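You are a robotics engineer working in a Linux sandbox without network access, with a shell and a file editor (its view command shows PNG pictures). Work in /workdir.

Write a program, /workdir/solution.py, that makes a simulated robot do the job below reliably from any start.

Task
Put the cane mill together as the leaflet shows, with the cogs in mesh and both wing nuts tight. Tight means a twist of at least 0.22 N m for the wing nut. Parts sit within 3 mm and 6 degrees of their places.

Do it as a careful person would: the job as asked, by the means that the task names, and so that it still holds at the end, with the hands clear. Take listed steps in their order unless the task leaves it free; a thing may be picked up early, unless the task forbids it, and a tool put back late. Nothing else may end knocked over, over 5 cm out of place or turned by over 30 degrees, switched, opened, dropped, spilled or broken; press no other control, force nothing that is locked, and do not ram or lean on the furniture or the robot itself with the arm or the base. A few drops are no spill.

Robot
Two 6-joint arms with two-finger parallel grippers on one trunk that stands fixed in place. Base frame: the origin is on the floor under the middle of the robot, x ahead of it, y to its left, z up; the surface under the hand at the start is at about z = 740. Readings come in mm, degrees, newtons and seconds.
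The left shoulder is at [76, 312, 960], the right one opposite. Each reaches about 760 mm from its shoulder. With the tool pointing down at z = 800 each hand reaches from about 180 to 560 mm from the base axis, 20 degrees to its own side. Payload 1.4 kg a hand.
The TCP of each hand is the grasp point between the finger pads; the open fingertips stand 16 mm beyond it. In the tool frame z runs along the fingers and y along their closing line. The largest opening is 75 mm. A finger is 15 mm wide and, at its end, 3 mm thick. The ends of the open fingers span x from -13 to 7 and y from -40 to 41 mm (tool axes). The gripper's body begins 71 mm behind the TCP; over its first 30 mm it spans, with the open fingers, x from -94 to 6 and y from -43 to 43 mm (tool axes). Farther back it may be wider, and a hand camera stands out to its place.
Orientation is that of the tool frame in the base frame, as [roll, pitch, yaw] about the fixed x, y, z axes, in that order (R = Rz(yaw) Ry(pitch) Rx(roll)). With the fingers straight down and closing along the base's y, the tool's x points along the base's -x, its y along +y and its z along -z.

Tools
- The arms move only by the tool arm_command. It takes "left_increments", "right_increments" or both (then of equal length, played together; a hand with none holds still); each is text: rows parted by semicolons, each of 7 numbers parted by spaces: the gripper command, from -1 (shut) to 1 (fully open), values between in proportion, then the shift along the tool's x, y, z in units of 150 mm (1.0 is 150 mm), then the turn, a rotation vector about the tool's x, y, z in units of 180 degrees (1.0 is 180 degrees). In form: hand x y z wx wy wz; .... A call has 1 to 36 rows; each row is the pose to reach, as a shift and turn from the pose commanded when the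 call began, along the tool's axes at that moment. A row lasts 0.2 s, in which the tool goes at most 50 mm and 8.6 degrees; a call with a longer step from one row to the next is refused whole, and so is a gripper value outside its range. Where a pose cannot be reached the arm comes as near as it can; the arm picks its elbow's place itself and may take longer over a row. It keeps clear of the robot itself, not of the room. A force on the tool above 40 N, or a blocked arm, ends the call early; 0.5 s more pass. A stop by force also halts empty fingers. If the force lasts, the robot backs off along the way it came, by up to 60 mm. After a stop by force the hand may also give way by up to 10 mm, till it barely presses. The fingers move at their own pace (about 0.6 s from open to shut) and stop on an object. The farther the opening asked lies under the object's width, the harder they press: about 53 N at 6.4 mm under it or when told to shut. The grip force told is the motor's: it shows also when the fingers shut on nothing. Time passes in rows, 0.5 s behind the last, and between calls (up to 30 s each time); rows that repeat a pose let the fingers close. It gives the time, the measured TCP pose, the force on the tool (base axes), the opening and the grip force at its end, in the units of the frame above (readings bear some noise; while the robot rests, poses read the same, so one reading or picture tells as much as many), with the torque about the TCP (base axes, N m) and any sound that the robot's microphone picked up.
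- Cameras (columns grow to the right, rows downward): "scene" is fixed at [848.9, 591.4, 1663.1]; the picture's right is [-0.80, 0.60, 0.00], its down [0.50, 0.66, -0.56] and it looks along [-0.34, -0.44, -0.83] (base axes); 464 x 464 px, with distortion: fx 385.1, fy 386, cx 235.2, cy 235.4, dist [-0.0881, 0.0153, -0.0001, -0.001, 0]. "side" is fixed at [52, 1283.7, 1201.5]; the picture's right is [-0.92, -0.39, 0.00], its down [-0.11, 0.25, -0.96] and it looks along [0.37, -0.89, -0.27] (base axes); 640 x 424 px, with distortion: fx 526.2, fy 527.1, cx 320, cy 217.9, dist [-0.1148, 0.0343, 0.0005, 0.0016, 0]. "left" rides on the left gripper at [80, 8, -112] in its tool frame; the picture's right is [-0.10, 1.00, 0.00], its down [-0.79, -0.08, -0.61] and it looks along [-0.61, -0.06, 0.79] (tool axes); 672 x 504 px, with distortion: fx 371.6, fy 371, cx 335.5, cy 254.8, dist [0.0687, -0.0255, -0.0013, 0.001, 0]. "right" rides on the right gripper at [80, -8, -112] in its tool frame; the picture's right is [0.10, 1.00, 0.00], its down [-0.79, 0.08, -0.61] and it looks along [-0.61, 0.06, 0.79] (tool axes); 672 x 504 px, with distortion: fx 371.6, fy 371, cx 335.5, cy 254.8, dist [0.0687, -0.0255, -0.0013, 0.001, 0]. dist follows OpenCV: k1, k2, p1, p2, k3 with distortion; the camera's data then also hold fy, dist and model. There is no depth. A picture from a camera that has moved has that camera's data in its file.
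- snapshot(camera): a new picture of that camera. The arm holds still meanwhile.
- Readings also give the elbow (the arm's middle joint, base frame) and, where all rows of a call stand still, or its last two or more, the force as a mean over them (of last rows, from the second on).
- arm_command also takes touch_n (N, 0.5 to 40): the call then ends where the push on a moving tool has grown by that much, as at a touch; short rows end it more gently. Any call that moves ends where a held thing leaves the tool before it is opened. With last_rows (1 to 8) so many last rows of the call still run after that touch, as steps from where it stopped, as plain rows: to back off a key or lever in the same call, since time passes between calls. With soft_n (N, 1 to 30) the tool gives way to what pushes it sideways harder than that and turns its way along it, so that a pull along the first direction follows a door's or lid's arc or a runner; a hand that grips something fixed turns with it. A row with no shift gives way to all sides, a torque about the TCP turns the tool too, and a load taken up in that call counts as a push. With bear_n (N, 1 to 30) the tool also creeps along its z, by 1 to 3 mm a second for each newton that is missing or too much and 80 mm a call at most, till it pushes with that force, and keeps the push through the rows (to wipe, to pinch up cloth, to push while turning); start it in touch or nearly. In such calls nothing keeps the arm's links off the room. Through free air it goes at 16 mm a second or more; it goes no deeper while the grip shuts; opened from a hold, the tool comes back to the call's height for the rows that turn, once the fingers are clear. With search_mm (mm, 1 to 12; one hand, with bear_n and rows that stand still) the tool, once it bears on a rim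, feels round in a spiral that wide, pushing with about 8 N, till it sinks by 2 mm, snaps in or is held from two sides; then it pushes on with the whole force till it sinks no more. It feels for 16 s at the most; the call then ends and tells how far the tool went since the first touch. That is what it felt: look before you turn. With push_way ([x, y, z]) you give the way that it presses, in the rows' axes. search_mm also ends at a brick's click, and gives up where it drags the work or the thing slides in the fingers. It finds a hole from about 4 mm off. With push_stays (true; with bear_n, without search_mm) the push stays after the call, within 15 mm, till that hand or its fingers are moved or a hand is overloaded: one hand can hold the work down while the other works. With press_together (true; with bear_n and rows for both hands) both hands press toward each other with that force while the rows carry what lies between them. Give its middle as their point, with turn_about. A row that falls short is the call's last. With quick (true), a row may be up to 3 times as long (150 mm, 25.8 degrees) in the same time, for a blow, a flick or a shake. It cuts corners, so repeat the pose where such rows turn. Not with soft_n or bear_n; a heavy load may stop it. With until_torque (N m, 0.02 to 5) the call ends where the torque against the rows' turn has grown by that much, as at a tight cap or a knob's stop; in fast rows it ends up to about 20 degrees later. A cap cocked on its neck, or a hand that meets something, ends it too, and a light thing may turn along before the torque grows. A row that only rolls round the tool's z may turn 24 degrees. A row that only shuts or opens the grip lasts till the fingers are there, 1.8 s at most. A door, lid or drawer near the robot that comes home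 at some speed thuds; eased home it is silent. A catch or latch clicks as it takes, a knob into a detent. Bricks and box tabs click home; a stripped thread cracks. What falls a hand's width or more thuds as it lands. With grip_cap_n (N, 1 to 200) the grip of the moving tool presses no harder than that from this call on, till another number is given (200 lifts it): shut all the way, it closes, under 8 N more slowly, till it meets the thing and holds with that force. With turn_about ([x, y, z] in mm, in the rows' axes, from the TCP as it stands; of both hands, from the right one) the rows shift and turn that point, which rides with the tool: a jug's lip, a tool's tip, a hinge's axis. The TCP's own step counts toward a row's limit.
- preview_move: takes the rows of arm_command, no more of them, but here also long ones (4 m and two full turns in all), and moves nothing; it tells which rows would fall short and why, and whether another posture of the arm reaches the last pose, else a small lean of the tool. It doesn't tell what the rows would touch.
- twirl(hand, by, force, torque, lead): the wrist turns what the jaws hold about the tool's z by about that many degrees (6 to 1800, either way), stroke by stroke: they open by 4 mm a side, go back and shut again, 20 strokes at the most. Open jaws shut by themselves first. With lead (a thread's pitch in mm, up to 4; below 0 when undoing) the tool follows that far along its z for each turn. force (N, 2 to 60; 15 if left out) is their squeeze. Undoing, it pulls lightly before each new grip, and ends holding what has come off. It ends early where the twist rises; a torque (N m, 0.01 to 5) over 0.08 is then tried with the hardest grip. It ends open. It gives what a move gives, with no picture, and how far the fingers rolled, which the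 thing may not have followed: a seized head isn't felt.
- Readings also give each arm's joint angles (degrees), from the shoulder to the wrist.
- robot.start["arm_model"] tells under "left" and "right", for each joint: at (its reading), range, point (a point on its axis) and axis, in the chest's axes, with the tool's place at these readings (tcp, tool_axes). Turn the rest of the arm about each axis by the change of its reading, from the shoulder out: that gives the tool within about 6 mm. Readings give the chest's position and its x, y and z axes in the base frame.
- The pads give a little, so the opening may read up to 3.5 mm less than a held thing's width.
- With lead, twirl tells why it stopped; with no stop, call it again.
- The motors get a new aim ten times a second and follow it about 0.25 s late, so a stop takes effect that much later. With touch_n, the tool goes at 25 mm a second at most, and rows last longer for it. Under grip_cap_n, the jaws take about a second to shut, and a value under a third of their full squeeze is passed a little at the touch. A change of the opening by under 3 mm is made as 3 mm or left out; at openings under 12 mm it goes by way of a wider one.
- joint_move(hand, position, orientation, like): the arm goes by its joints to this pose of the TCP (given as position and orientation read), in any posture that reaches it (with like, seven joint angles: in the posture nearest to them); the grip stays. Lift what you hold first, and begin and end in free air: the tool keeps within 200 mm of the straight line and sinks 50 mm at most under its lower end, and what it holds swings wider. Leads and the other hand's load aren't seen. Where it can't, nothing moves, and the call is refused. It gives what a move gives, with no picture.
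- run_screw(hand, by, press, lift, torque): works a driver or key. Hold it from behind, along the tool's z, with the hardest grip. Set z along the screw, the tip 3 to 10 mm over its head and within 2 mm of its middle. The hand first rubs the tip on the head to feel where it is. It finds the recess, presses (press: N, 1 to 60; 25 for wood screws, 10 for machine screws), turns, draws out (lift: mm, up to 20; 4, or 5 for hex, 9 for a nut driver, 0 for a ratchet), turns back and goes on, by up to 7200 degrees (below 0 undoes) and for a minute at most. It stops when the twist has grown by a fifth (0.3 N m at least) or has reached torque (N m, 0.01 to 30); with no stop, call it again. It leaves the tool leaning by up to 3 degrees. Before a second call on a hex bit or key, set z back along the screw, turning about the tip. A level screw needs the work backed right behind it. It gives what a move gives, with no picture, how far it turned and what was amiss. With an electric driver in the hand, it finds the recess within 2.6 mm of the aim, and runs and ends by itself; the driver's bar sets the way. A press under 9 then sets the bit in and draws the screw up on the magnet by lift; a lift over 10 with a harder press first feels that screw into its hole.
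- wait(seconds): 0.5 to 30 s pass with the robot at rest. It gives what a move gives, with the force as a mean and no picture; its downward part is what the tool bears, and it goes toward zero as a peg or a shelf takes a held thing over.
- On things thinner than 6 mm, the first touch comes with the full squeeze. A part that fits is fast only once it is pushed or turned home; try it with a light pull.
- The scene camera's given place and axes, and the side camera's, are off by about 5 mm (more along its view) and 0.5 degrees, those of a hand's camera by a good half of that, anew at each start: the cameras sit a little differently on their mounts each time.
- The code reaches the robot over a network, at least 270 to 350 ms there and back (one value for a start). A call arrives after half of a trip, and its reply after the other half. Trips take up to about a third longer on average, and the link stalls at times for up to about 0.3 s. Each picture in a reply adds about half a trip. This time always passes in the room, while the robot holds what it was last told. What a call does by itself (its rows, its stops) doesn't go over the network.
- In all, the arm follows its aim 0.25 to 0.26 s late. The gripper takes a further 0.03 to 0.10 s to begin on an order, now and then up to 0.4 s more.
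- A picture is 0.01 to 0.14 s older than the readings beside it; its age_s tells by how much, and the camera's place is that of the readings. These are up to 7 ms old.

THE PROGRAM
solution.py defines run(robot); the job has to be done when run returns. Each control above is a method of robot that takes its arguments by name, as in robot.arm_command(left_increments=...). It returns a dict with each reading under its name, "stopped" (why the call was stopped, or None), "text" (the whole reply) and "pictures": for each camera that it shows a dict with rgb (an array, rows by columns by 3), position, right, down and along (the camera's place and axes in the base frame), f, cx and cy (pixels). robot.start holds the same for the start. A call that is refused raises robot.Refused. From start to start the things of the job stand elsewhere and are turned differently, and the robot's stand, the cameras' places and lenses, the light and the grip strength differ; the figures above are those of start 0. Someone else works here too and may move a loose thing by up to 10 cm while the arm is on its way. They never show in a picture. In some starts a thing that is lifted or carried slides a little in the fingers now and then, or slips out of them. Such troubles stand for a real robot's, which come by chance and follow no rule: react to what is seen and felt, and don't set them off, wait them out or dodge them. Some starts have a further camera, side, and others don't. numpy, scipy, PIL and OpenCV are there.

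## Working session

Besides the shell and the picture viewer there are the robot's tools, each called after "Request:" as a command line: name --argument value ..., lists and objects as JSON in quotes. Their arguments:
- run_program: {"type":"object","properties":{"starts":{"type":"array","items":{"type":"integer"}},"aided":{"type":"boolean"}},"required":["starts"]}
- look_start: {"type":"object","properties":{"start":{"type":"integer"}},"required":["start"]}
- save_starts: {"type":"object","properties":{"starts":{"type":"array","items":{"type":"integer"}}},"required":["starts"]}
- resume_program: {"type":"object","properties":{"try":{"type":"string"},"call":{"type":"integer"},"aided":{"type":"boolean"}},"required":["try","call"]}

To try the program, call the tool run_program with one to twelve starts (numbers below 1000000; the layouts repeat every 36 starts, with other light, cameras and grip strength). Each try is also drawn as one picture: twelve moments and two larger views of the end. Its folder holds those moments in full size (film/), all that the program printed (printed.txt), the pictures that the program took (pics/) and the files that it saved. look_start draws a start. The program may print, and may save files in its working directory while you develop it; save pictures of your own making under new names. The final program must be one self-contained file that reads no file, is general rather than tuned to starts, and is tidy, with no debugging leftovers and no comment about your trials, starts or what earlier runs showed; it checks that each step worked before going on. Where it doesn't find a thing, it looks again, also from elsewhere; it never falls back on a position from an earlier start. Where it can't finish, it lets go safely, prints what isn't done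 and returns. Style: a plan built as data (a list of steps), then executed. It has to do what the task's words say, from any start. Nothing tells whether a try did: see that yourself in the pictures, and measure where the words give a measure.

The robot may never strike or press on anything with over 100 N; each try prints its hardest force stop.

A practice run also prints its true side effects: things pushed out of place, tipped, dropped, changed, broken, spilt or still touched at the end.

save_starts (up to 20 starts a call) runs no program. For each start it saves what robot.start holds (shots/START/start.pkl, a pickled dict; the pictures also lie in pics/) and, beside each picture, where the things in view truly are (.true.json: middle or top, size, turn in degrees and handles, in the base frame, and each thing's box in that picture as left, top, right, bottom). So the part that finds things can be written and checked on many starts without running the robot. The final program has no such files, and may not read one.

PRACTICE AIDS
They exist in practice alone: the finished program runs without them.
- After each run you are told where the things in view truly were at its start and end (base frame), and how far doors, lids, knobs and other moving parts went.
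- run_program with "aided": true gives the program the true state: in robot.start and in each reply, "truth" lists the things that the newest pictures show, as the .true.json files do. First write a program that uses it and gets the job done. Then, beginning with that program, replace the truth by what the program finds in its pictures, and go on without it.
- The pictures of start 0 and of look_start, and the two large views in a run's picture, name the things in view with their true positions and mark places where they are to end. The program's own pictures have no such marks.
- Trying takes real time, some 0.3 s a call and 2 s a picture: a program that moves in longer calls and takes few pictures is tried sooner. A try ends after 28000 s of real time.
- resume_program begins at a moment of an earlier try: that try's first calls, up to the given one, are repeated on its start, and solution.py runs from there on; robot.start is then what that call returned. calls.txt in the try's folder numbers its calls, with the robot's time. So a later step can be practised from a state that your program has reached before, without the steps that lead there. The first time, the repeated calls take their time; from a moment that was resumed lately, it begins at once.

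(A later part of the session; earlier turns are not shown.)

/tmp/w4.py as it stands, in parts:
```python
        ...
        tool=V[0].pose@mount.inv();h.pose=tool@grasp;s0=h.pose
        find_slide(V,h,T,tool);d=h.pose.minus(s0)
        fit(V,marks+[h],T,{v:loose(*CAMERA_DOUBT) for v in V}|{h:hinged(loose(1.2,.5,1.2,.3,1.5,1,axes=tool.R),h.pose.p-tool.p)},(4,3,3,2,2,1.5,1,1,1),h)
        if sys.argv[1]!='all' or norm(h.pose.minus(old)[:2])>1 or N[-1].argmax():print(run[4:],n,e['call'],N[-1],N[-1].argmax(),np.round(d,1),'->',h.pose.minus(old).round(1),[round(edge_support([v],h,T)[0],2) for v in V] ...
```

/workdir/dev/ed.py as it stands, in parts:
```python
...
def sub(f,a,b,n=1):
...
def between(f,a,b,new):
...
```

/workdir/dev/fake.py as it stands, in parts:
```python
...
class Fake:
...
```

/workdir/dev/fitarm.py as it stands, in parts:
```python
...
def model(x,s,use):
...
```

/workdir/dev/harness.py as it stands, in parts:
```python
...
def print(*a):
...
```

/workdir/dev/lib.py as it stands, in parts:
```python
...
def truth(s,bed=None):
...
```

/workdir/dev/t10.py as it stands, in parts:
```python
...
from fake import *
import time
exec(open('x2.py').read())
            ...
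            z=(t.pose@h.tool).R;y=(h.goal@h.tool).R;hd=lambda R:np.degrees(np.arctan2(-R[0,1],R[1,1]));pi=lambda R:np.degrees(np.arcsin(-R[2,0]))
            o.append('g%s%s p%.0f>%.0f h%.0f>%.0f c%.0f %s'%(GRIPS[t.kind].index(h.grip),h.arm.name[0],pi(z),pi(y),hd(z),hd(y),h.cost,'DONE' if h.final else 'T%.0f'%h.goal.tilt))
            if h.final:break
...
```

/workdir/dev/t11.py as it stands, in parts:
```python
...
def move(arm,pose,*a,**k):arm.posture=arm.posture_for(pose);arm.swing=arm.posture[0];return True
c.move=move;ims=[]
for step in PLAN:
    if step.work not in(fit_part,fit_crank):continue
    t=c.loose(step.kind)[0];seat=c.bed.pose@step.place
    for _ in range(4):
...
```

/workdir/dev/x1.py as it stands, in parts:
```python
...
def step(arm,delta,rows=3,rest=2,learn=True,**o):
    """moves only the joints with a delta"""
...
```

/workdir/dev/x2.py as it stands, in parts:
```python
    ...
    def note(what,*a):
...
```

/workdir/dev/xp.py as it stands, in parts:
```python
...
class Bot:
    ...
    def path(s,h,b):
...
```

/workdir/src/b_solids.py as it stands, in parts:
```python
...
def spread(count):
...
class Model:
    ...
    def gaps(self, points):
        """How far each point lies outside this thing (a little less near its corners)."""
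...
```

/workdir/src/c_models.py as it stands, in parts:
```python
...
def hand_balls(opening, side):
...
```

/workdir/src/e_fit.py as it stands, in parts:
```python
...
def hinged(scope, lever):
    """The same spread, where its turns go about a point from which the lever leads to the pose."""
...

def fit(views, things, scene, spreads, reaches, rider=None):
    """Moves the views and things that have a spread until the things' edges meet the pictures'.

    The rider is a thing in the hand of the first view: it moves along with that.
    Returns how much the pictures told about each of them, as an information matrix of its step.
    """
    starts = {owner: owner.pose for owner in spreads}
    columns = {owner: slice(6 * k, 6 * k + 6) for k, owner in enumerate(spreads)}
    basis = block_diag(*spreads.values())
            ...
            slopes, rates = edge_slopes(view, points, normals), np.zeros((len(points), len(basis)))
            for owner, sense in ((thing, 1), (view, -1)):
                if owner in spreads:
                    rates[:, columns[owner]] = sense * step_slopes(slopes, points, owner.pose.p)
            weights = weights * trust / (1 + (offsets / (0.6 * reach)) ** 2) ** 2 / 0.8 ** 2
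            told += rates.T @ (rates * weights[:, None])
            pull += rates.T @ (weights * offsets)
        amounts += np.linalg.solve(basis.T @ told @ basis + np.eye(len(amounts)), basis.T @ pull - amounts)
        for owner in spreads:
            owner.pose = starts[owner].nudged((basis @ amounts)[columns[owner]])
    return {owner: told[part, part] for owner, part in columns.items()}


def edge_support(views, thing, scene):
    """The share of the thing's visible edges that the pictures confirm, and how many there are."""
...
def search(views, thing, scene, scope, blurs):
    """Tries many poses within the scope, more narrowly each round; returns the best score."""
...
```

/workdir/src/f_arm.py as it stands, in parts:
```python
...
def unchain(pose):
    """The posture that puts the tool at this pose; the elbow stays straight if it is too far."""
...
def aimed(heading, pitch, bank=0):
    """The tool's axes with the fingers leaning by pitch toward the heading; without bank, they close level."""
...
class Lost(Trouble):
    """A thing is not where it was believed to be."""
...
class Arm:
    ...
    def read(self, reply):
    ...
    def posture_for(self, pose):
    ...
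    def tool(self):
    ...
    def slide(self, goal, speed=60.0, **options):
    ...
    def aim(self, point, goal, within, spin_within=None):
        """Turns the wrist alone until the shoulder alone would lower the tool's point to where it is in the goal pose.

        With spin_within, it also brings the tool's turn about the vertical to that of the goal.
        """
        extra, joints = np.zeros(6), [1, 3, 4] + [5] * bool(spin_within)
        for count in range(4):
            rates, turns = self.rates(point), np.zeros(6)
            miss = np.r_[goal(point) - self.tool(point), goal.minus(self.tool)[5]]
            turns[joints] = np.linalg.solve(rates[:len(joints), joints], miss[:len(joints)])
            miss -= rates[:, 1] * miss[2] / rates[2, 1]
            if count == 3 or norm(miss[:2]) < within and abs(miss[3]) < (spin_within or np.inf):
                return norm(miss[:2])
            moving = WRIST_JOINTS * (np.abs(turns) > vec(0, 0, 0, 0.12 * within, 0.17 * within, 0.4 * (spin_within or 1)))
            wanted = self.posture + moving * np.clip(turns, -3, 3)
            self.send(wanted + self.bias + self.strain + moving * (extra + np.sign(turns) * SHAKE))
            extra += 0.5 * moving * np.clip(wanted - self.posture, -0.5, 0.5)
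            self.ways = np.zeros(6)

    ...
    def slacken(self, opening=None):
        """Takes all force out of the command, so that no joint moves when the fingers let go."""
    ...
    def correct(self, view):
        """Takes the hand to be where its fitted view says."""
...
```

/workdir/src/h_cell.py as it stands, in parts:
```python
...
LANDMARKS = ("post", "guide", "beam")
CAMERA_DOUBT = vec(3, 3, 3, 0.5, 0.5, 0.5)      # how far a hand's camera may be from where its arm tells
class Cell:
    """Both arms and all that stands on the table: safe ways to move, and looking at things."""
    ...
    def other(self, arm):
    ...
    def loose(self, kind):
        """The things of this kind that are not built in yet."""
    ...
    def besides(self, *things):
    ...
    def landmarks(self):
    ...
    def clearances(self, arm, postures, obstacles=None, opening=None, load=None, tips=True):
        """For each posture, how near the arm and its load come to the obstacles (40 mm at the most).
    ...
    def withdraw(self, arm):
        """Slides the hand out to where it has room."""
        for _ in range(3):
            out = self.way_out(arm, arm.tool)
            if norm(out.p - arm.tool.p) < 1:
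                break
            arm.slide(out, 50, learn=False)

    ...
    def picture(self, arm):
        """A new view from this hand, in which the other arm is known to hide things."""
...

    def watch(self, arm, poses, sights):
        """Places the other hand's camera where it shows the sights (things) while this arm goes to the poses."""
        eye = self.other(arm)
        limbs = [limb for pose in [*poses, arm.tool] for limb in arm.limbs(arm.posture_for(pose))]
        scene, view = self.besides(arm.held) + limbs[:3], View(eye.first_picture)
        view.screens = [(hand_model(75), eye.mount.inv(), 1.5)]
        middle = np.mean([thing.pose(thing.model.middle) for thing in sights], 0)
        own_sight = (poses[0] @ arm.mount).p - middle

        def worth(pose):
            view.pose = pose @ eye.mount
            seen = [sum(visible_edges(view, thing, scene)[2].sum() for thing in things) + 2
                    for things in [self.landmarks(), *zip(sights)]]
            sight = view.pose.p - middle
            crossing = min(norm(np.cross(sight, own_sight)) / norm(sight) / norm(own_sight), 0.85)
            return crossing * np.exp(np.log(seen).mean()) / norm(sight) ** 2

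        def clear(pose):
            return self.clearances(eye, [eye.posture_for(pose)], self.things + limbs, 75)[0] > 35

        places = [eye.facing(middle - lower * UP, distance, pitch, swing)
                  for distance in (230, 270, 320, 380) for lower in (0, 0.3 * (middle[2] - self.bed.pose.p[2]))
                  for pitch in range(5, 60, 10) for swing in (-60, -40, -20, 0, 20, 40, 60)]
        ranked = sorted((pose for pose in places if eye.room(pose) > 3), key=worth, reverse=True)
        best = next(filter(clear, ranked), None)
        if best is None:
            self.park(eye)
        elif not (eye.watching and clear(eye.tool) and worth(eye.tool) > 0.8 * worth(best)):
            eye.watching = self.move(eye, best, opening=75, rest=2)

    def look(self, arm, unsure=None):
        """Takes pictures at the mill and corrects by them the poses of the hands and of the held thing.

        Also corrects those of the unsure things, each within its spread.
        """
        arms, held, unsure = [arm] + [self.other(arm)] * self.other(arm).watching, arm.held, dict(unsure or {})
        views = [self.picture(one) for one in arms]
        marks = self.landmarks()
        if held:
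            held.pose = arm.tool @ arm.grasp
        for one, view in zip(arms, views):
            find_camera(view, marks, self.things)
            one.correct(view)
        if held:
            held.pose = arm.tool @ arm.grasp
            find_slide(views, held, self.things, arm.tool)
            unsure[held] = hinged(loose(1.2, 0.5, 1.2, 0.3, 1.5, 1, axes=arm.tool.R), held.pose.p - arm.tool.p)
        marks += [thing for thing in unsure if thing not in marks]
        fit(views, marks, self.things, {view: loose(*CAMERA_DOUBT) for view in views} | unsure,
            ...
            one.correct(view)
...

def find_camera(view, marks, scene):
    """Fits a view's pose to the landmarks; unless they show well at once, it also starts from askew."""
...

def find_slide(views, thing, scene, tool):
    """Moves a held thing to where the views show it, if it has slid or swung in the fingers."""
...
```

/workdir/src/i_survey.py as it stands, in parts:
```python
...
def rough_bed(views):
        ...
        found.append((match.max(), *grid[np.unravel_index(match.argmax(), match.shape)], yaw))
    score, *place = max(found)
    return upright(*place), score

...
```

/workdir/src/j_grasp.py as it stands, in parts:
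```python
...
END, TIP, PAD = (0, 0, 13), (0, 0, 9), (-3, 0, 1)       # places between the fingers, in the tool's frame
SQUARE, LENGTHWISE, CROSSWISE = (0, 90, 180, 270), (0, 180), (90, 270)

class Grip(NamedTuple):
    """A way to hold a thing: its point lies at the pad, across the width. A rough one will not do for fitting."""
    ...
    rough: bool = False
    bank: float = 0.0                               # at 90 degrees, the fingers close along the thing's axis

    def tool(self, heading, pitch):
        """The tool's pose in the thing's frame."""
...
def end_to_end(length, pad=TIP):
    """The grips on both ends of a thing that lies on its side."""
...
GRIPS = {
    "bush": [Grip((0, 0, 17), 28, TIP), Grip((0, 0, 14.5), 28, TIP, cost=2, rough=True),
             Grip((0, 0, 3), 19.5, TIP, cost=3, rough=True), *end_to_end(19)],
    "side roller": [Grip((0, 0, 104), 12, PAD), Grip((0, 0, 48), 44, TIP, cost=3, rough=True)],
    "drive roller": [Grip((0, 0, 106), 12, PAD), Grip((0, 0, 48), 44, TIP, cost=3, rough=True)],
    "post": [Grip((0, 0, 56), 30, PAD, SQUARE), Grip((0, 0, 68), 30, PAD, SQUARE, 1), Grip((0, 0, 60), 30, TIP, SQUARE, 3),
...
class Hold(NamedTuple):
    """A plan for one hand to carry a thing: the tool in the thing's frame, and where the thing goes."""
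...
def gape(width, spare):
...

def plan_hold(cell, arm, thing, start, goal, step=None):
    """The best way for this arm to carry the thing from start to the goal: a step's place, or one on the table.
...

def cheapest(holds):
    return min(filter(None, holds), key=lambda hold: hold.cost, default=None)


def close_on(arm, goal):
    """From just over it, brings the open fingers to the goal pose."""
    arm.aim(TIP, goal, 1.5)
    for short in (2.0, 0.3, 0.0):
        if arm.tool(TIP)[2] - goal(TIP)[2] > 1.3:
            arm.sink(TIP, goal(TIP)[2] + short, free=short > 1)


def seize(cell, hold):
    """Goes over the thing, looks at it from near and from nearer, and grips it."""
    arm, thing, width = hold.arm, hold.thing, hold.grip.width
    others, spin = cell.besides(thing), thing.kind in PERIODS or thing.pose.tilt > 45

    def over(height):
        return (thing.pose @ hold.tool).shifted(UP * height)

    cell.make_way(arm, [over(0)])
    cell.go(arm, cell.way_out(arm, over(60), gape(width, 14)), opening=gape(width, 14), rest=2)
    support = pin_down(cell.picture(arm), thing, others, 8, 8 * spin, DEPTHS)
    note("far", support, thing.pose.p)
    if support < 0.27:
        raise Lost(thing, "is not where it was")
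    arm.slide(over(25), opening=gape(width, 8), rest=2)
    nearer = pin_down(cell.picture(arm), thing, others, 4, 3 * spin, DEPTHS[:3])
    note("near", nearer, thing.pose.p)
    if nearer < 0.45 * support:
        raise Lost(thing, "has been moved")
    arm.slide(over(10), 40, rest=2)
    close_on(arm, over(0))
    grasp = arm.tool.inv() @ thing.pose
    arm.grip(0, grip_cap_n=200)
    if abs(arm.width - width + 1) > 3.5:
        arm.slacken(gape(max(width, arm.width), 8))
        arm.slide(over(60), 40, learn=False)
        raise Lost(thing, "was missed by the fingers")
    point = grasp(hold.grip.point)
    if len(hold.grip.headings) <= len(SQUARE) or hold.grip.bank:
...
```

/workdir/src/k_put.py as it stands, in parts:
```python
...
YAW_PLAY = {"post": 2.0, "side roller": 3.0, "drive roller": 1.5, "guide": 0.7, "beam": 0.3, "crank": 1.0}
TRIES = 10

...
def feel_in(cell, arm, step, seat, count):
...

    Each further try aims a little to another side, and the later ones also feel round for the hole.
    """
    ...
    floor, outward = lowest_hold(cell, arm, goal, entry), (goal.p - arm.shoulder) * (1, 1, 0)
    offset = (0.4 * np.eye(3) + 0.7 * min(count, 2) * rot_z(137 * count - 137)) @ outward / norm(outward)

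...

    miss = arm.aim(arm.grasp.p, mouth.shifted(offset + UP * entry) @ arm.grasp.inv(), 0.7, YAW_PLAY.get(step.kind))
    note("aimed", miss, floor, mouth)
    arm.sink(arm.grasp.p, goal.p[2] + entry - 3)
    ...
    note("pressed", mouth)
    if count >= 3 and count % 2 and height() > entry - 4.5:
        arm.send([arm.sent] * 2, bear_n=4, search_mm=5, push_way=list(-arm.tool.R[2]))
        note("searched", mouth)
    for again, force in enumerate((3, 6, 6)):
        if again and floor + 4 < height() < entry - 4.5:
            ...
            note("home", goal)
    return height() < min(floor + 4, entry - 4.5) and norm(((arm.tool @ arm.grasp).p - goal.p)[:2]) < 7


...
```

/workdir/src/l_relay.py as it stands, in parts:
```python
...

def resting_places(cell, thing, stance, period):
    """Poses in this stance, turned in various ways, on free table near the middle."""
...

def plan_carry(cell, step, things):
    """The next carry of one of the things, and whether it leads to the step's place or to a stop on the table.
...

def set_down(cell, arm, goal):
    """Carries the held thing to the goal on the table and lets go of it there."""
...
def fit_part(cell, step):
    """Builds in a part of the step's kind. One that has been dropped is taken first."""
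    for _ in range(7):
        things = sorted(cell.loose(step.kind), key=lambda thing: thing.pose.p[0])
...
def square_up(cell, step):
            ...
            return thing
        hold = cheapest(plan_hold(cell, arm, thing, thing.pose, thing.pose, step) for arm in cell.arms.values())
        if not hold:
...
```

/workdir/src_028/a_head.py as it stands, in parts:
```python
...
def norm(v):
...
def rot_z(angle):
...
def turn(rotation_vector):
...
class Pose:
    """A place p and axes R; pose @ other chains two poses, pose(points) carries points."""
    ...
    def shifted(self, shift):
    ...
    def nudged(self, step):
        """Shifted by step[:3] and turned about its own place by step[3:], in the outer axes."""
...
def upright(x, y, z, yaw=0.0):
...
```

View /workdir/dev/m0.png

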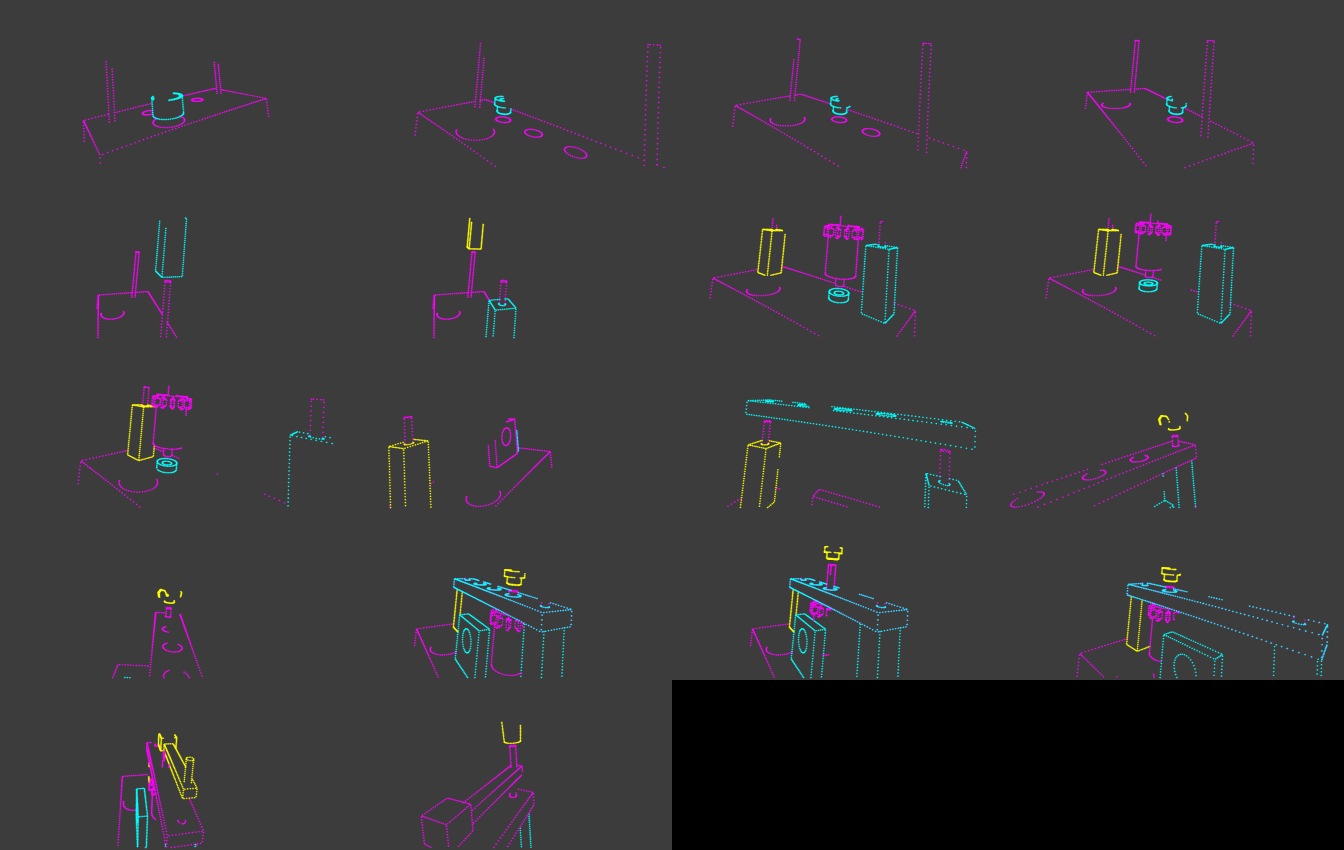

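```bash
cd /workdir/dev; cat > /tmp/d1.py <<'E'
import re
s=open('/workdir/src/h_cell.py').read()
i=s.index('    def watch');j=s.index('    def look')
import textwrap
src=textwrap.dedent(s[i:j]).replace("    best = next(","    if sights[0].kind=='post':[print('   ',((p@eye.mount).p-middle).round(),'%.2f'%(worth(p)*1e3),round(self.clearances(eye, [eye.posture_for(p)], self.things + limbs, 75)[0])) for p in ranked[:25]+[eye.tool]]\n    best = next(")
t=open('/workdir/dev/t11.py').read().replace("c.move=move","c.move=move;exec(SRC);Cell.watch=watch").replace("    t=c.loose(step.kind)[0];seat","    if step.kind=='side roller':sys.exit()\n    t=c.loose(step.kind)[0];seat")
import sys;sys.path.insert(0,'/workdir/dev');SRC=src;exec(t)
E
python /tmp/d1.py 15 | tail -29
```

```text
    [-162. -161.  -66.] 2.08 -25
right post         r True [-102. -254.   76.] 285 angle 72 marks [177] thing 86 0.8s
    [ -87. -199.   62.] 0.86 -3
    [-150. -158.   62.] 0.85 -30
    [ -94. -214.   23.] 0.77 14
    [-102. -234.   82.] 0.75 26
    [-161. -169.   23.] 0.74 -10
    [ -15. -233.   23.] 0.74 30
    [-176. -185.   82.] 0.69 3
    [-195.  -97.   62.] 0.69 -48
    [-121. -277.  106.] 0.64 40
    [-209. -103.   23.] 0.60 -37
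    [-110. -251.   35.] 0.59 40
    [-186. -197.  156.] 0.57 8
    [ -18. -274.   35.] 0.56 40
    [-229. -114.   82.] 0.56 -34
    [-189. -198.   35.] 0.56 20
    [-323.  -36.   51.] 0.55 -38
    [-208. -219.  106.] 0.55 38
    [ -87. -199.  112.] 0.55 -5
    [-127. -295.  195.] 0.54 40
    [ -94. -214.   72.] 0.52 14
    [-144. -329.  135.] 0.49 40
    [ -15. -233.   72.] 0.49 28
    [-232.  -26.   23.] 0.49 -48
    [-224. -235.   51.] 0.48 40
    [-131. -297.   51.] 0.48 40
    [-102. -478.   35.] 0.51 40
left post          r True [-102. -478.   76.] 495 angle 82 marks [142, 77] thing 79 0.5s
```

```bash
cd /workdir/dev; cat > /tmp/e4.py <<'E'
import sys;sys.path.insert(0,'/workdir/dev')
from ed import *
sub('src/h_cell.py','0.8 * worth(best)','0.9 * worth(best)')
f='src/k_put.py'
sub(f,'''    Each further try aims a little to another side, and the later ones also feel round for the hole.''','''    Each further try aims a little farther out, to another side.''')
sub(f,'''0.7 * min(count, 2) * rot_z(137 * count - 137)''','''0.85 * count ** 0.55 * rot_z(137 * count - 137)''')
between(f,'''    if count >= 3 and count % 2''','''    for again, force''','')
sub(f,'''    miss = arm.aim(''','''    arm.aim(''')
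sub(f,'''note("aimed", miss, floor, mouth)''','''note("aimed", floor, mouth)''')
sub(f,'TRIES = 10','TRIES = 12')
sub(f,'''[:2]) < 7
''','''[:2]) < 9
''')
E
python /tmp/e4.py; grep -n "def aim" -A22 ../src/f_arm.py | head -30; python /tmp/w4.py all 028_start28 028_start15 | sed 's/np.float64//g'> /tmp/o1 & python /tmp/w4.py all 028_start66 028_start59 | sed 's/np.float64//g'; wait; cat /tmp/o1
```

```text
62:def aimed(heading, pitch, bank=0):
63-    """The tool's axes with the fingers leaning by pitch toward the heading; without bank, they close level."""
64-    return rot_z(heading) @ rot_x(bank) @ rot_y(-pitch) @ np.diag([-1.0, 1, -1])
65-
66-
67-def eased(count):
68-    return 0.5 - 0.5 * np.cos(np.pi * np.arange(1, count + 1) / count)
69-
70-
71-class Trouble(Exception):
72-    """Something did not go as planned."""
73-
74-
75-class Lost(Trouble):
76-    """A thing is not where it was believed to be."""
77-
78-    def __init__(self, thing, how):
79-        super().__init__(f"the {thing.kind} {how}")
80-        self.thing = thing
81-
82-
83-class Push(NamedTuple):
84-    """A force (N, base axes) at a point in the tool's frame, and a twist (N m) about the vertical."""
--
250:    def aim(self, point, goal, within, spin_within=None):
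251-        """Turns the wrist alone until the shoulder alone would lower the tool's point to where it is in the goal pose.
252-
253-        With spin_within, it also brings the tool's turn about the vertical to that of the goal.
254-        """
255-        extra, joints = np.zeros(6), [1, 3, 4] + [5] * bool(spin_within)
start66 right_roller 233 [0.36 0.39 0.36 0.36] 1 [ 1.9 -0.9 -1.1  0.1  0.2 -0. ] -> [-0.  -0.  -0.1  0.4  0.6 -0.1] [(0.47), (0.54)] 1.7s
start66 beam 369 [0.45 0.42 0.39 0.15] 0 [0. 0. 0. 0. 0. 0.] -> [-3.6 -3.9  0.2 -0.5  0.5 -0.7] [(0.58), (0.56)] 0.6s
start66 right_upper_bush 821 [0.28 0.54 0.51 0.12] 1 [-0.3  0.2  2.8  0.7  1.1 -0. ] -> [-0.6 -1.1  2.5  0.4 -0.3  0.4] [(0.57), (0.57)] 2.2s
start66 crank 934 [0.48 0.49 0.46 0.47] 1 [ 2.1 -0.  -1.9 -0.  -0.1 -0. ] -> [ 0.8  2.   0.1 -0.   0.6  0.2] [(0.72), (0.5)] 1.8s
start59 crank 865 [0.52 0.49 0.45 0.43] 0 [0. 0. 0. 0. 0. 0.] -> [ 1.1  1.2 -0.8 -0.3  0.1 -0.1] [(0.73), (0.5)] 1.3s
start28 middle_lower_bush 118 [0.58 0.56 0.54 0.3 ] 0 [0. 0. 0. 0. 0. 0.] -> [ 0.9  1.1  3.7  1.5  1.2 -0.5] [(0.62), (0.55)] 0.8s
start28 right_post 172 [0.62 0.59 0.53 0.43] 0 [0. 0. 0. 0. 0. 0.] -> [ 1.5 -0.1  1.   0.2  2.2 -0.2] [(0.78), (0.7)] 0.6s
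start28 drive_roller 346 [0.51 0.48 0.45 0.43] 0 [0. 0. 0. 0. 0. 0.] -> [-0.2  1.5  0.1 -0.5 -0.1 -0.2] [(0.56), (0.51)] 2.0s
start28 crank 1018 [0.41 0.4  0.38 0.39] 0 [0. 0. 0. 0. 0. 0.] -> [ 0.9  1.7 -0.9 -0.2  0.5  0.1] [(0.68), (0.53)] 1.6s
start15 right_post 158 [0.59 0.56 0.53 0.53] 0 [0. 0. 0. 0. 0. 0.] -> [ 1.4  2.4  2.2  0.3  1.1 -0.1] [(0.72), (0.76)] 0.6s
start15 left_post 197 [0.42 0.36 0.31 0.38] 0 [0. 0. 0. 0. 0. 0.] -> [-2.8 -0.1  1.2  0.3 -0.8  0.2] [(0.69), (0.52)] 0.7s
start15 beam 437 [0.37 0.48 0.45 0.08] 1 [-0.  -0.3 -0.6  0.3  0.  -0. ] -> [-0.1  0.9 -0.7  0.  -0.   0.1] [(0.48), (0.79)] 0.8s
start15 right_upper_bush 838 [0.62 0.61 0.58 0.24] 0 [0. 0. 0. 0. 0. 0.] -> [ 1.1 -1.8 -0.3  1.7  2.   0.3] [(0.67), (0.6)] 2.2s
start15 crank 968 [0.57 0.53 0.51 0.51] 0 [0. 0. 0. 0. 0. 0.] -> [-1.   1.1  0.5  0.2 -0.   0.4] [(0.72), (0.65)] 1.9s
```

```bash
cd /workdir/dev; cat > /tmp/e5.py <<'E'
import sys;sys.path.insert(0,'/workdir/dev')
from ed import *
f='src/h_cell.py'
between(f,'''    def look(self, arm, unsure=None):''','''def find_camera''','''    def look(self, arm, unsure=()):
        """Takes pictures at the mill and corrects by them the poses of the hands and of the held thing.

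        Also corrects those of the unsure things, each within its spread.
        """
        arms, held = [arm] + [self.other(arm)] * self.other(arm).watching, arm.held
        views = [self.picture(one) for one in arms]
        if held:
            held.pose = arm.tool @ arm.grasp
        for one, view in zip(arms, views):
            find_camera(view, self.landmarks(), self.things)
            one.correct(view)
        spreads = {view: loose(*CAMERA_DOUBT) for view in views} | dict(unsure)
        marks = self.landmarks() + [thing for thing in unsure if thing.kind not in LANDMARKS]
        if held:
            held.pose = arm.tool @ arm.grasp
            find_held(views, held, marks, self.things, spreads, arm.tool)
        else:
            fit(views, marks, self.things, spreads, (2, 1.5, 1, 1))
        for one, view in zip(arms, views):
            one.correct(view)
        if held:
            arm.grasp = arm.tool.inv() @ held.pose
        return views


''')
between(f,'''def find_slide''',None,'''def find_held(views, thing, marks, scene, spreads, tool):
    """Fits the views together with a thing in the first one's hand, which may have slid or swung in the fingers."""
    lever, across, found = thing.pose.p - tool.p, tool.R[:, 1], []
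    slides = hinged(block_diag(np.c_[UP, np.cross(across, UP)], across[:, None]), lever)
    spreads = spreads | {thing: hinged(loose(1.2, 0.5, 1.2, 0.3, 1.5, 1, axes=tool.R), lever)}
    starts = {owner: owner.pose for owner in spreads}
    for drop, reach, swing in ((0, 0, 0), (0, 2, 4), (3, 6, 9), (18, 10, 9)):
        place(starts | {thing: starts[thing].shifted(-drop * UP)})
        if reach:
            search(views, thing, scene, slides * (reach, 1 + reach / 4, swing), (6, 4, 2))
        fit(views, marks + [thing], scene, spreads, (4, 3, 3, 2, 2, 1.5, 1, 1, 1), thing)
        support = np.mean([edge_support([view], thing, scene)[0] for view in views])
        found.append((support - 0.03 * (reach > 0) - 0.03 * (drop > 0), {owner: owner.pose for owner in spreads}))
        if found[0][0] > 0.6:
            break
    note("slide", tuple(pair[0] for pair in found))
    place(best_of(found)[1])
''')
f='src/e_fit.py'
sub(f,'''def fit(views, things''','''def place(poses):
    for owner, pose in poses.items():
        owner.pose = pose


def best_of(results):
    """Of results that begin with their merit, the best one."""
    return max(results, key=lambda result: result[0])


def fit(views, things''')
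sub(f,'''        for owner in spreads:
            owner.pose = starts[owner].nudged((basis @ amounts)[columns[owner]])
''','''        place({owner: starts[owner].nudged((basis @ amounts)[columns[owner]]) for owner in spreads})
''')
import re,glob
for f in glob.glob('src/*.py'):
    s=open(f).read();t=re.sub(r'max\((found|tries), key=lambda (\w+): \2\[0\]\)',r'best_of(\1)',s)
    if t!=s:open(f,'w').write(t)
sub('src/i_survey.py','''    score, *place = max(found)
    return upright(*place), score''','''    score, *spot = max(found)
    return upright(*spot), score''')
sub('src/f_arm.py','''            if count == 3 or norm(miss[:2]) < within and abs(miss[3]) < (spin_within or np.inf):
                return norm(miss[:2])
''','''            if norm(miss[:2]) < within and abs(miss[3]) < (spin_within or np.inf):
                break
''')
sub('src/f_arm.py','''        for count in range(4):
            rates, turns''','''        for _ in range(3):
            rates, turns''')
E
python /tmp/e5.py; grep -n "\bplace\b" ../src/*.py | grep -v '"""\|#' | cut -c1-150; python - <<'E'
s=open('/tmp/w4.py').read()
i=s.index('        find_slide(V');j=s.index("        if sys.argv[1]!='all' or")
s=s[:i]+"        find_held(V,h,marks,T,{v:loose(*CAMERA_DOUBT) for v in V},tool);d=0\n"+s[j:]
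open('/tmp/w4.py','w').write(s)
E
python /tmp/w4.py all 028_start28 028_start15 | sed 's/np.float64//g'> /tmp/o1 & (python /tmp/w4.py all 028_start66 028_start59;python /tmp/w4.py left_roller 028_start21) | sed 's/np.float64//g'; wait; cat /tmp/o1
```

```text
../src/e_fit.py:14:def place(poses):
../src/e_fit.py:54:        place({owner: starts[owner].nudged((basis @ amounts)[columns[owner]]) for owner in spreads})
../src/f_arm.py:22:    place, R, places, axes = np.zeros(3), np.eye(3), [], []
../src/f_arm.py:24:        place = place + R @ link
../src/f_arm.py:25:        places.append(place)
../src/f_arm.py:28:    return np.array(places), np.array(axes), Pose(place + R @ FLANGE, R)
../src/h_cell.py:248:        place(starts | {thing: starts[thing].shifted(-drop * UP)})
../src/h_cell.py:257:    place(best_of(found)[1])
../src/k_put.py:92:    miss = thing.pose.minus(shifted_goal(cell, step, cell.bed.pose @ step.place, -1))
../src/k_put.py:112:        raise Lost(thing, "is not to be seen in its place")
../src/k_put.py:127:        raise Trouble(f"the {thing.kind} does not go into its place")
../src/l_relay.py:33:            return cheapest(plan_hold(cell, cell.arms[hand], thing, start, cell.bed.pose @ step.place, step)
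../src/l_relay.py:88:                seat, period = cell.bed.pose @ step.place, PERIODS.get(thing.kind, 1)
../src/l_relay.py:104:    raise Trouble(f"the {step.kind} cannot be brought to its place")
../src/l_relay.py:113:    return fit_part(cell, step._replace(place=step.place @ spin))
../src/l_relay.py:134:    seat, period = cell.bed.pose @ step.place, PERIODS[step.kind]
../src/m_nut.py:22:    arm, nut, axis = cell.arms[step.hands[0]], cell.built[step.onto[0]], cell.bed.pose(step.place.p)
start66 beam 369 [0.57 0.54 0.51 0.22] 0 0 -> [-3.6 -3.9  0.2 -0.5  0.5 -0.7] [(0.58), (0.56)] 0.8s
start66 right_upper_bush 821 [0.28 0.54 0.51 0.12] 1 0 -> [-0.6 -1.1  2.5  0.4 -0.3  0.4] [(0.57), (0.56)] 2.5s
start66 crank 934 [0.59 0.58 0.55 0.56] 0 0 -> [ 0.5  2.1  0.2 -0.1  1.2  0.2] [(0.71), (0.47)] 2.1s
start59 crank 865 [0.61] 0 0 -> [ 1.1  1.2 -0.8 -0.3  0.1 -0.1] [(0.73), (0.5)] 1.0s
start21 left_roller 266 [0.58 0.54 0.51 0.19] 0 0 -> [-0.  0. -0.  0.  0. -0.] [(0.54), (0.61)] 1.8s
start21 left_roller 270 [0.52 0.48 0.45 0.29] 0 0 -> [ 0.  0.  0. -0. -0.  0.] [(0.51), (0.52)] 2.1s
start21 left_roller 277 [0.51 0.48 0.45 0.27] 0 0 -> [-0.  0.  0.  0. -0.  0.] [(0.52), (0.5)] 2.2s
start21 left_roller 284 [0.51 0.47 0.45 0.24] 0 0 -> [-0.  0. -0.  0.  0. -0.] [(0.52), (0.5)] 2.3s
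start21 left_roller 293 [0.5  0.47 0.43 0.23] 0 0 -> [ 0. -0. -0. -0. -0.  0.] [(0.52), (0.48)] 2.3s
start21 left_roller 305 [0.36 0.49 0.46 0.23] 1 0 -> [ 7.7 -2.8 -0.1 -1.9 -5.  -0.3] [(0.55), (0.48)] 2.2s
start21 left_roller 314 [0.42 0.49 0.46 0.2 ] 1 0 -> [ 4.7 -1.6 -0.1 -1.3 -3.8 -0.3] [(0.58), (0.46)] 2.2s
start21 left_roller 326 [0.38 0.52 0.49 0.49] 1 0 -> [ 7.7 -2.9  0.4 -2.3 -6.1 -0.5] [(0.6), (0.51)] 2.2s
start21 left_roller 334 [0.37 0.53 0.5  0.44] 1 0 -> [ 7.1 -2.5  0.2 -2.1 -6.  -0.5] [(0.62), (0.5)] 2.1s
start21 left_roller 344 [0.37 0.48 0.45 0.41] 1 0 -> [ 6.8 -2.5  0.  -2.  -5.5 -0.6] [(0.53), (0.49)] 2.1s
start21 left_roller 353 [0.35 0.52 0.49 0.49] 1 0 -> [ 7.2 -2.5  0.2 -1.9 -5.6 -0.7] [(0.59), (0.51)] 2.2s
start21 left_roller 364 [0.33 0.29 0.52 0.52] 2 0 -> [  0.8  -0.3 -12.7   0.1   0.   -0.1] [(0.58)] 1.0s
start28 middle_lower_bush 118 [0.59 0.56 0.53 0.51] 0 0 -> [ 0.9  1.1  3.7  1.5  1.2 -0.5] [(0.62), (0.55)] 0.9s
start28 right_post 172 [0.74] 0 0 -> [ 1.5 -0.1  1.   0.2  2.2 -0.2] [(0.78), (0.7)] 0.3s
start28 drive_roller 346 [0.54 0.51 0.47 0.47] 0 0 -> [-0.2  1.5  0.1 -0.5 -0.1 -0.2] [(0.56), (0.51)] 2.2s
start28 crank 1018 [0.6] 0 0 -> [ 0.9  1.7 -0.9 -0.2  0.5  0.1] [(0.68), (0.53)] 1.2s
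start15 right_post 158 [0.74] 0 0 -> [ 1.4  2.4  2.2  0.3  1.1 -0.1] [(0.72), (0.76)] 0.3s
start15 left_post 197 [0.61] 0 0 -> [-2.8 -0.1  1.2  0.3 -0.8  0.2] [(0.69), (0.52)] 0.4s
start15 right_upper_bush 838 [0.63] 0 0 -> [ 1.1 -1.8 -0.3  1.7  2.   0.3] [(0.67), (0.6)] 1.8s
start15 crank 968 [0.69] 0 0 -> [-1.   1.1  0.5  0.2 -0.   0.4] [(0.72), (0.65)] 1.4s
```

```bash
cd /workdir/dev; cat > /tmp/e6.py <<'E'
import sys;sys.path.insert(0,'/workdir/dev')
from ed import *
sub('src/e_fit.py','def place(poses)','def set_poses(poses)');sub('src/e_fit.py','        place({','        set_poses({')
sub('src/h_cell.py','        place(starts','        set_poses(starts');sub('src/h_cell.py','    place(best_of','    set_poses(best_of')
f='src/j_grasp.py'
sub(f,'''    bank: float = 0.0                               # at 90 degrees, the fingers close along the thing's axis
''','''    bank: float = 0.0                               # at 90 degrees, the fingers close along the thing's axis
    spare: float = 8.0                              # room beside each open finger
''')
sub(f,'''Grip((0, 0, 3), 19.5, TIP, cost=3, rough=True), *end_to_end(19)],''','''Grip((0, 0, 3), 19.5, TIP, cost=3, rough=True), *end_to_end(19),
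             *[Grip((0, 0, 11), 30, TIP, cost=12, rough=True, bank=bank) for bank in (-60, -30, 30, 60)]],''')
between(f,'''def plan_hold(''','''def close_on''','''def cheapest(holds):
    return min(filter(None, holds), key=lambda hold: hold.cost, default=None)


class Planner:
    """Finds how the hands can carry one thing to a step's place, with all others standing as they do.

    At a stop on the table the thing changes hands, is turned, or is stood up by a quarter turn.
    """

    def __init__(self, cell, thing, step):
        self.cell, self.thing, self.step, self.others = cell, thing, step, cell.besides(thing)
        self.grips = GRIPS[thing.kind] + [grip._replace(spare=4.0, cost=grip.cost + 8) for grip in GRIPS[thing.kind]]
        for name in ("strain", "squeeze", "takings", "stops", "onward"):
            setattr(self, name, functools.lru_cache(None)(getattr(self, name)))

    def strain(self, arm, pose, heights, grip, heading, pitch):
        """The cost of the arm's posture with this grip, which it has to keep at these heights over the pose."""
        R = pose.R @ aimed(heading, pitch, grip.bank)
        if abs(R[2, 1]) > (0.45 if heights == TAKING else 0.12) or R[2, 2] > -0.3 or R[2, 0] > 0.72:
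            return np.inf
        tool = pose @ grip.tool(heading, pitch)
        *_, lean, roll = unchain(tool.shifted(-arm.shoulder))
        room = -1 if abs(roll) > HIGHEST[5] + 5 else min(arm.room(tool.shifted(UP * height)) for height in heights)
        awkward = abs(roll) / 40 + abs(lean) / 25 + 2.2 * abs(R[2, 0] / R[2, 2]) + 20 * abs(R[2, 1])
        return np.inf if room < 1 else 30 / (room + 1) + awkward + 60 * max(R[2, 0] - 0.55, -R[2, 0] - 0.77, 0)

    def squeeze(self, arm, pose, heights, grip, heading, pitch):
        """The cost of how near the open hand comes to the thing itself and to others."""
        tool, taking = grip.tool(heading, pitch), heights == TAKING
        own = hand_balls(2 * round(gape(grip.width, grip.spare if taking else 5) / 2), arm.side)
        for height in (0, 6, 12) if taking else (0,):
            if (self.thing.model.gaps(tool(own[:, :3]) + height * pose.R[2]) - own[:, 3] - 6 * (own[:, 2] < -60)).min() < 1:
                return np.inf
        postures = [arm.posture_for((pose @ tool).shifted(UP * (heights[0] + height))) for height in (0, 12, 25, 45)]
        opening = gape(grip.width, grip.spare if taking else 4)
        if self.cell.clearances(arm, postures[:1], self.others, opening)[0] < -2:
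            return np.inf
        gap = self.cell.clearances(arm, postures, self.others, opening, tips=False).min()
        return np.inf if gap < 1.5 else 24 / min(gap, 12) - 2

    def takings(self, arm, start):
        """The ways (cost, grip, heading, pitch) in which the arm reaches the thing."""
        ways = [(grip.cost + self.strain(arm, start, TAKING, grip._replace(spare=0, cost=0), *way), grip, *way)
                for grip in self.grips for way in itertools.product(grip.headings, [0] if grip.bank else range(-180, 180, 5))]
        return sorted((way for way in ways if way[0] < np.inf), key=lambda way: way[0])

    def hold(self, arm, start, goal, final=True):
        """The best way for this arm to carry the thing from start to the goal: the step's place, or a stop.

        A thing that is tipped on the way to a stop may be let go while it still leans.
        """
        step, kind, best, least = self.step, self.thing.kind, None, np.inf
        heights = (step.let_go, max(step.entry, step.via[2]) + 18) if final else (0, 38)
        slack = 0 if final or abs(start.tilt - goal.tilt) < 30 else LEANS.get(kind, 0)
        for first, grip, heading, pitch in self.takings(arm, start):
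            if first > least or final and grip.rough:
                continue
            plain, leans = grip._replace(spare=0, cost=0), {0} if grip.bank else {0, slack, -slack}
            ends = [((heading + spin) % 360, pitch + lean) for spin in range(0, 360, PERIODS.get(kind, 10)) for lean in leans]
            costs = [first + self.strain(arm, goal, heights, plain, *end) + 2 * (end[1] != pitch) for end in ends]
            for cost, end in sorted(zip(costs, ends)):
                if cost < least:
                    cost += self.squeeze(arm, start, TAKING, grip, heading, pitch)
                if cost < least:
                    cost += self.squeeze(arm, goal, heights, plain, *end)
                if cost < least:
                    tool = grip.tool(heading, pitch)
                    best, least = Hold(cost, arm, self.thing, grip, tool, goal @ grip.tool(*end) @ tool.inv(), final), cost
        return best

    def stops(self, lying):
        kind = self.thing.kind
        period = 360 if lying else PERIODS.get(kind, 30) * (not kind.endswith("roller"))
        return [pose for stance in STANCES[kind][lying:][:1] for pose in resting_places(self.cell, self.thing, stance, period)]

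    def onward(self, start, count):
        """The best first carry from this pose by way of so many stops at the most, at the cost of the whole way."""
        arms = self.cell.arms
        if not count:
            return cheapest(self.hold(arms[hand], start, self.place) for hand in self.step.hands)
        best = self.onward(start, count - 1)
        if not best or best.cost > (25 if start.tilt > 45 else 13):
            for stop in self.stops(False) + (self.stops(True) if start.tilt > 45 and start is self.thing.pose else []):
                rest, toll = self.onward(stop, count - 1), 6 if stop.tilt > 45 else 2
                if rest and (not best or rest.cost + toll + 2 < best.cost):
                    hold = cheapest(self.hold(arm, start, stop, False) for arm in arms.values())
                    weight = 0.3 if start.tilt < 45 else 0.8
                    best = cheapest([best, hold and hold._replace(cost=rest.cost + toll + weight * hold.cost)])
        return best


def plan_carry(cell, step, things):
    """The next carry of one of the things on its way to the step's place."""
    planners = [Planner(cell, thing, step) for thing in things]
    for count in range(4):
        best = cheapest(planner.onward(planner.thing.pose, count) for planner in planners)
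        if best and (best.cost < 13 or count > 1 or count and best.cost < 40):
            return best
    raise Lost(things[0], "lies so that no hand can carry it")


''')
sub(f,'''        self.grips = GRIPS''','''        self.place = cell.bed.pose @ step.place
        self.grips = GRIPS''')
sub(f,'''SQUARE, LENGTHWISE''','''TAKING = (0, 50)                                        # heights over a thing that the hand which takes it has to reach
SQUARE, LENGTHWISE''')
s=open('src/l_relay.py').read();i=s.index('def resting_places');j=s.index('def plan_carry');k=s.index('def set_down')
sub(f,'class Planner:',s[i:j]+'class Planner:')
open('src/l_relay.py','w').write(s[:i]+s[k:])
sub('src/l_relay.py','cheapest(plan_hold(cell, arm, thing, thing.pose, thing.pose, step) for arm','cheapest(Planner(cell, thing, step).hold(arm, thing.pose, thing.pose) for arm')
sub('src/l_relay.py','for _ in range(7):','for _ in range(10):')
sub(f,'arm.slide(over(25), opening=gape(width, 8), rest=2)','arm.slide(over(25), opening=gape(width, hold.grip.spare), rest=2)')
sub(f,'''    if abs(arm.width - width + 1) > 3.5:
        arm.slacken(gape(max(width, arm.width), 8))''','''    if not (0.55 * width if hold.grip.rough else width - 4.5) < arm.width < width + 2.5:
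        arm.slacken(gape(max(width, arm.width), hold.grip.spare))''')
E
python /tmp/e6.py; sed -i 's/GRIPS\[t.kind\].index(h.grip)/[(g.point,g.width,g.pad,g.bank) for g in GRIPS[t.kind]].index((h.grip.point,h.grip.width,h.grip.pad,h.grip.bank))+100*(h.grip.spare<8)/' t10.py; sed -i 's/^import time$/import time,lib;lib.note=lambda *a:0/' t10.py; timeout 500 python t10.py 'left lower bush,right upper bush' 3 1 > /tmp/o1 & timeout 500 python t10.py 'left post,drive roller,grip' 5 2; wait; cat /tmp/o1
```

```text
left post T90 30 0s [571. 337.] gap12 | g0l p-35>55 h115>-0 c17 DONE
left post T90 9 9s [592.  53.] gap17 | NONE
left post T90 17 9s [605. 482.] gap26 | NONE
left post T90 3 9s [635. 234.] gap2 | NONE
left post T90 16 8s [651. 371.] gap25 | NONE
drive roller T84 31 11s [521. 232.] gap5 | g0l p26>26 h-21>-119 c34 T84 | g0l p-28>55 h-118>-0 c20 DONE
drive roller T84 23 1s [463. 283.] gap16 | g0l p-23>60 h65>-30 c22 DONE
drive roller T84 22 12s [460. 318.] gap2 | g1l p1>1 h44>-121 c35 T84 | g0l p-28>55 h-118>-0 c20 DONE
drive roller T84 30 1s [465. 303.] gap10 | g0l p-34>50 h105>-20 c13 DONE
drive roller T84 14 1s [510. 291.] gap9 | g0l p-34>50 h102>-20 c12 DONE
grip T87 1 1s [ 477. -191.] gap66 | g1r p47>-40 h-12>-90 c23 DONE
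grip T87 26 15s [ 569. -362.] gap195 | g2r p20>-0 h47>-30 c34 T87 | g1l p-32>55 h-120>-40 c16 DONE
grip T87 25 1s [ 634. -353.] gap182 | g1r p47>-40 h-25>-90 c22 DONE
grip T87 23 1s [ 585. -377.] gap205 | g1r p47>-40 h36>-90 c23 DONE
grip T87 12 1s [ 565. -418.] gap203 | g1r p47>-40 h-50>-90 c23 DONE
left lower bush T90 17 54s [432. 318.] gap0 | g104l p-20>0 h108>-0 c43 T90 | g0l p40>-30 h-90>-130 c16 T20 | g0l p15>15 h-40>-20 c4 DONE
left lower bush T90 18 25s [480. 358.] gap4 | g2l p15>15 h-61>-30 c30 T90 | g0r p-35>55 h150>20 c17 DONE
left lower bush T90 16 23s [414. 334.] gap15 | g0l p40>-30 h-35>-130 c16 T20 | g0l p15>15 h-40>-20 c4 DONE
left lower bush T67 28 2s [383. 262.] gap22 | g0l p-32>35 h101>-20 c9 DONE
left lower bush T67 17 23s [446. 340.] gap26 | g0l p-2>45 h46>-40 c17 T20 | g0l p15>15 h-40>-20 c4 DONE
left lower bush T67 17 28s [432. 207.] gap16 | g1l p7>-40 h-86>-140 c25 T20 | g0l p15>15 h-40>-20 c4 DONE
left lower bush T180 12 67s [428. 337.] gap21 | g2l p-25>45 h81>-90 c34 T110 | g0r p40>-30 h90>140 c16 T20 | g0l p15>15 h-40>-20 c4 DONE
left lower bush T180 30 70s [485. 334.] gap19 | g2l p45>-25 h-0>-120 c35 T110 | g0l p35>-35 h-120>-130 c18 T20 | g0l p15>15 h-40>-20 c4 DONE
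left lower bush T180 35 70s [433. 338.] gap33 | g2l p45>-25 h2>-120 c35 T110 | g0l p35>-35 h-120>-130 c18 T20 | g0l p15>15 h-40>-20 c4 DONE
right upper bush T90 34 21s [438. 314.] gap9 | g3l p-0>-0 h61>-120 c30 T90 | g0r p-35>55 h150>30 c15 DONE
right upper bush T90 34 1s [352. 428.] gap31 | g0l p-30>60 h-63>-20 c17 DONE
right upper bush T90 29 21s [454. 442.] gap16 | g0l p40>-30 h69>-130 c18 T20 | g0r p30>30 h50>30 c5 DONE
right upper bush T67 26 1s [397. 324.] gap73 | g0l p32>-35 h-28>-150 c15 DONE
right upper bush T67 6 2s [380. 354.] gap68 | g0l p-27>40 h-99>-20 c10 DONE
right upper bush T67 18 22s [624. 308.] gap29 | g0l p4>50 h-60>-40 c24 T20 | g0r p30>30 h50>30 c5 DONE
right upper bush T180 23 31s [424. 275.] gap12 | g2l p-35>35 h89>-120 c37 T110 | g0l p-35>55 h-120>-20 c16 DONE
right upper bush T180 2 29s [431. 388.] gap97 | g2l p-35>35 h105>-120 c37 T110 | g0l p-35>55 h-120>-20 c16 DONE
```

```bash
cd /workdir/dev; cat > /tmp/r1.py <<'E'
import sys;sys.path.insert(0,'/workdir/dev')
from fake import *
c=Cell(Fake(3));a=c.arms['left']
for hd in (0,45,70,90):
  print(hd,[(p,max([r for r in range(300,760,5) if min(a.room(Pose((60+r,300,z),aimed(hd,p))) for z in (758,808))>1] or [0])) for p in (-40,-20,0,10,20,30,45)])
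P={}
for s in range(36):
    for t in truth(s):P.setdefault(t.kind,[]).append((t.pose.p[0],t.pose.p[1],min(norm(t.pose.p[:2]-(60,300)),norm(t.pose.p[:2]-(60,-300)))))
for k,v in P.items():print(k,np.min(v,0).round(),np.max(v,0).round(),np.mean(v,0).round())
E
python /tmp/r1.py; timeout 500 python t10.py 'right post' 14 5
```

```text
0 [(-40, 0), (-20, 375), (0, 475), (10, 515), (20, 560), (30, 600), (45, 660)]
45 [(-40, 310), (-20, 410), (0, 485), (10, 515), (20, 545), (30, 575), (45, 620)]
70 [(-40, 395), (-20, 465), (0, 500), (10, 515), (20, 530), (30, 545), (45, 560)]
90 [(-40, 490), (-20, 510), (0, 515), (10, 520), (20, 515), (30, 515), (45, 500)]
bush [351. 230. 304.] [748. 462. 693.] [532. 373. 481.]
drive roller [408. 227. 351.] [583. 285. 527.] [502. 255. 445.]
side roller [320. 207. 263.] [669. 292. 614.] [502. 255. 445.]
post [369. 350. 319.] [709. 540. 670.] [528. 466. 500.]
beam [ 410. -188.  381.] [ 580. -145.  541.] [ 512. -161.  473.]
guide [ 611. -383.  556.] [ 773. -217.  713.] [ 681. -319.  624.]
strainer [ 439. -375.  386.] [ 667. -245.  608.] [ 536. -333.  478.]
crank [ 354. -271.  301.] [ 578. -218.  520.] [ 475. -250.  419.]
grip [ 428. -455.  374.] [ 691. -273.  632.] [ 560. -387.  510.]
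rack [408. 227. 351.] [583. 285. 527.] [502. 255. 445.]
right post T90 24 9s [500. 205.] gap6 | NONE
right post T90 28 6s [485. 361.] gap16 | g3l p50>-30 h1>-120 c20 T10 | g0r p30>30 h60>-0 c6 DONE
right post T90 12 0s [453. 451.] gap3 | g0l p-35>55 h114>-0 c18 DONE
right post T90 15 7s [496. 549.] gap13 | g2l p-30>50 h-72>-30 c26 T10 | g0r p30>30 h60>-0 c6 DONE
right post T90 28 6s [491. 328.] gap6 | g2l p50>-30 h2>60 c20 T10 | g0r p30>30 h60>-0 c6 DONE
right post T90 8 10s [467. 419.] gap3 | NONE
right post T90 30 9s [490. 424.] gap1 | g3l p40>40 h-23>-120 c44 T90 | g0l p-35>55 h-120>-0 c18 DONE
right post T90 30 6s [540. 428.] gap8 | g2l p15>15 h63>-30 c33 T90 | g0r p-35>55 h150>-0 c17 DONE
right post T90 34 0s [379. 507.] gap22 | g0l p-35>55 h137>-0 c18 DONE
right post T90 24 9s [530. 217.] gap15 | NONE
right post T90 22 0s [480. 484.] gap16 | g1l p-35>55 h151>-0 c22 DONE
right post T90 26 7s [525. 308.] gap13 | g3l p50>-30 h-62>-120 c23 T10 | g0r p30>30 h60>-0 c6 DONE
right post T90 11 0s [497. 473.] gap47 | g0l p-35>55 h146>-0 c21 DONE
right post T90 35 6s [407. 448.] gap20 | g3l p-0>-0 h50>-120 c30 T90 | g0l p-35>55 h-120>-0 c18 DONE
```

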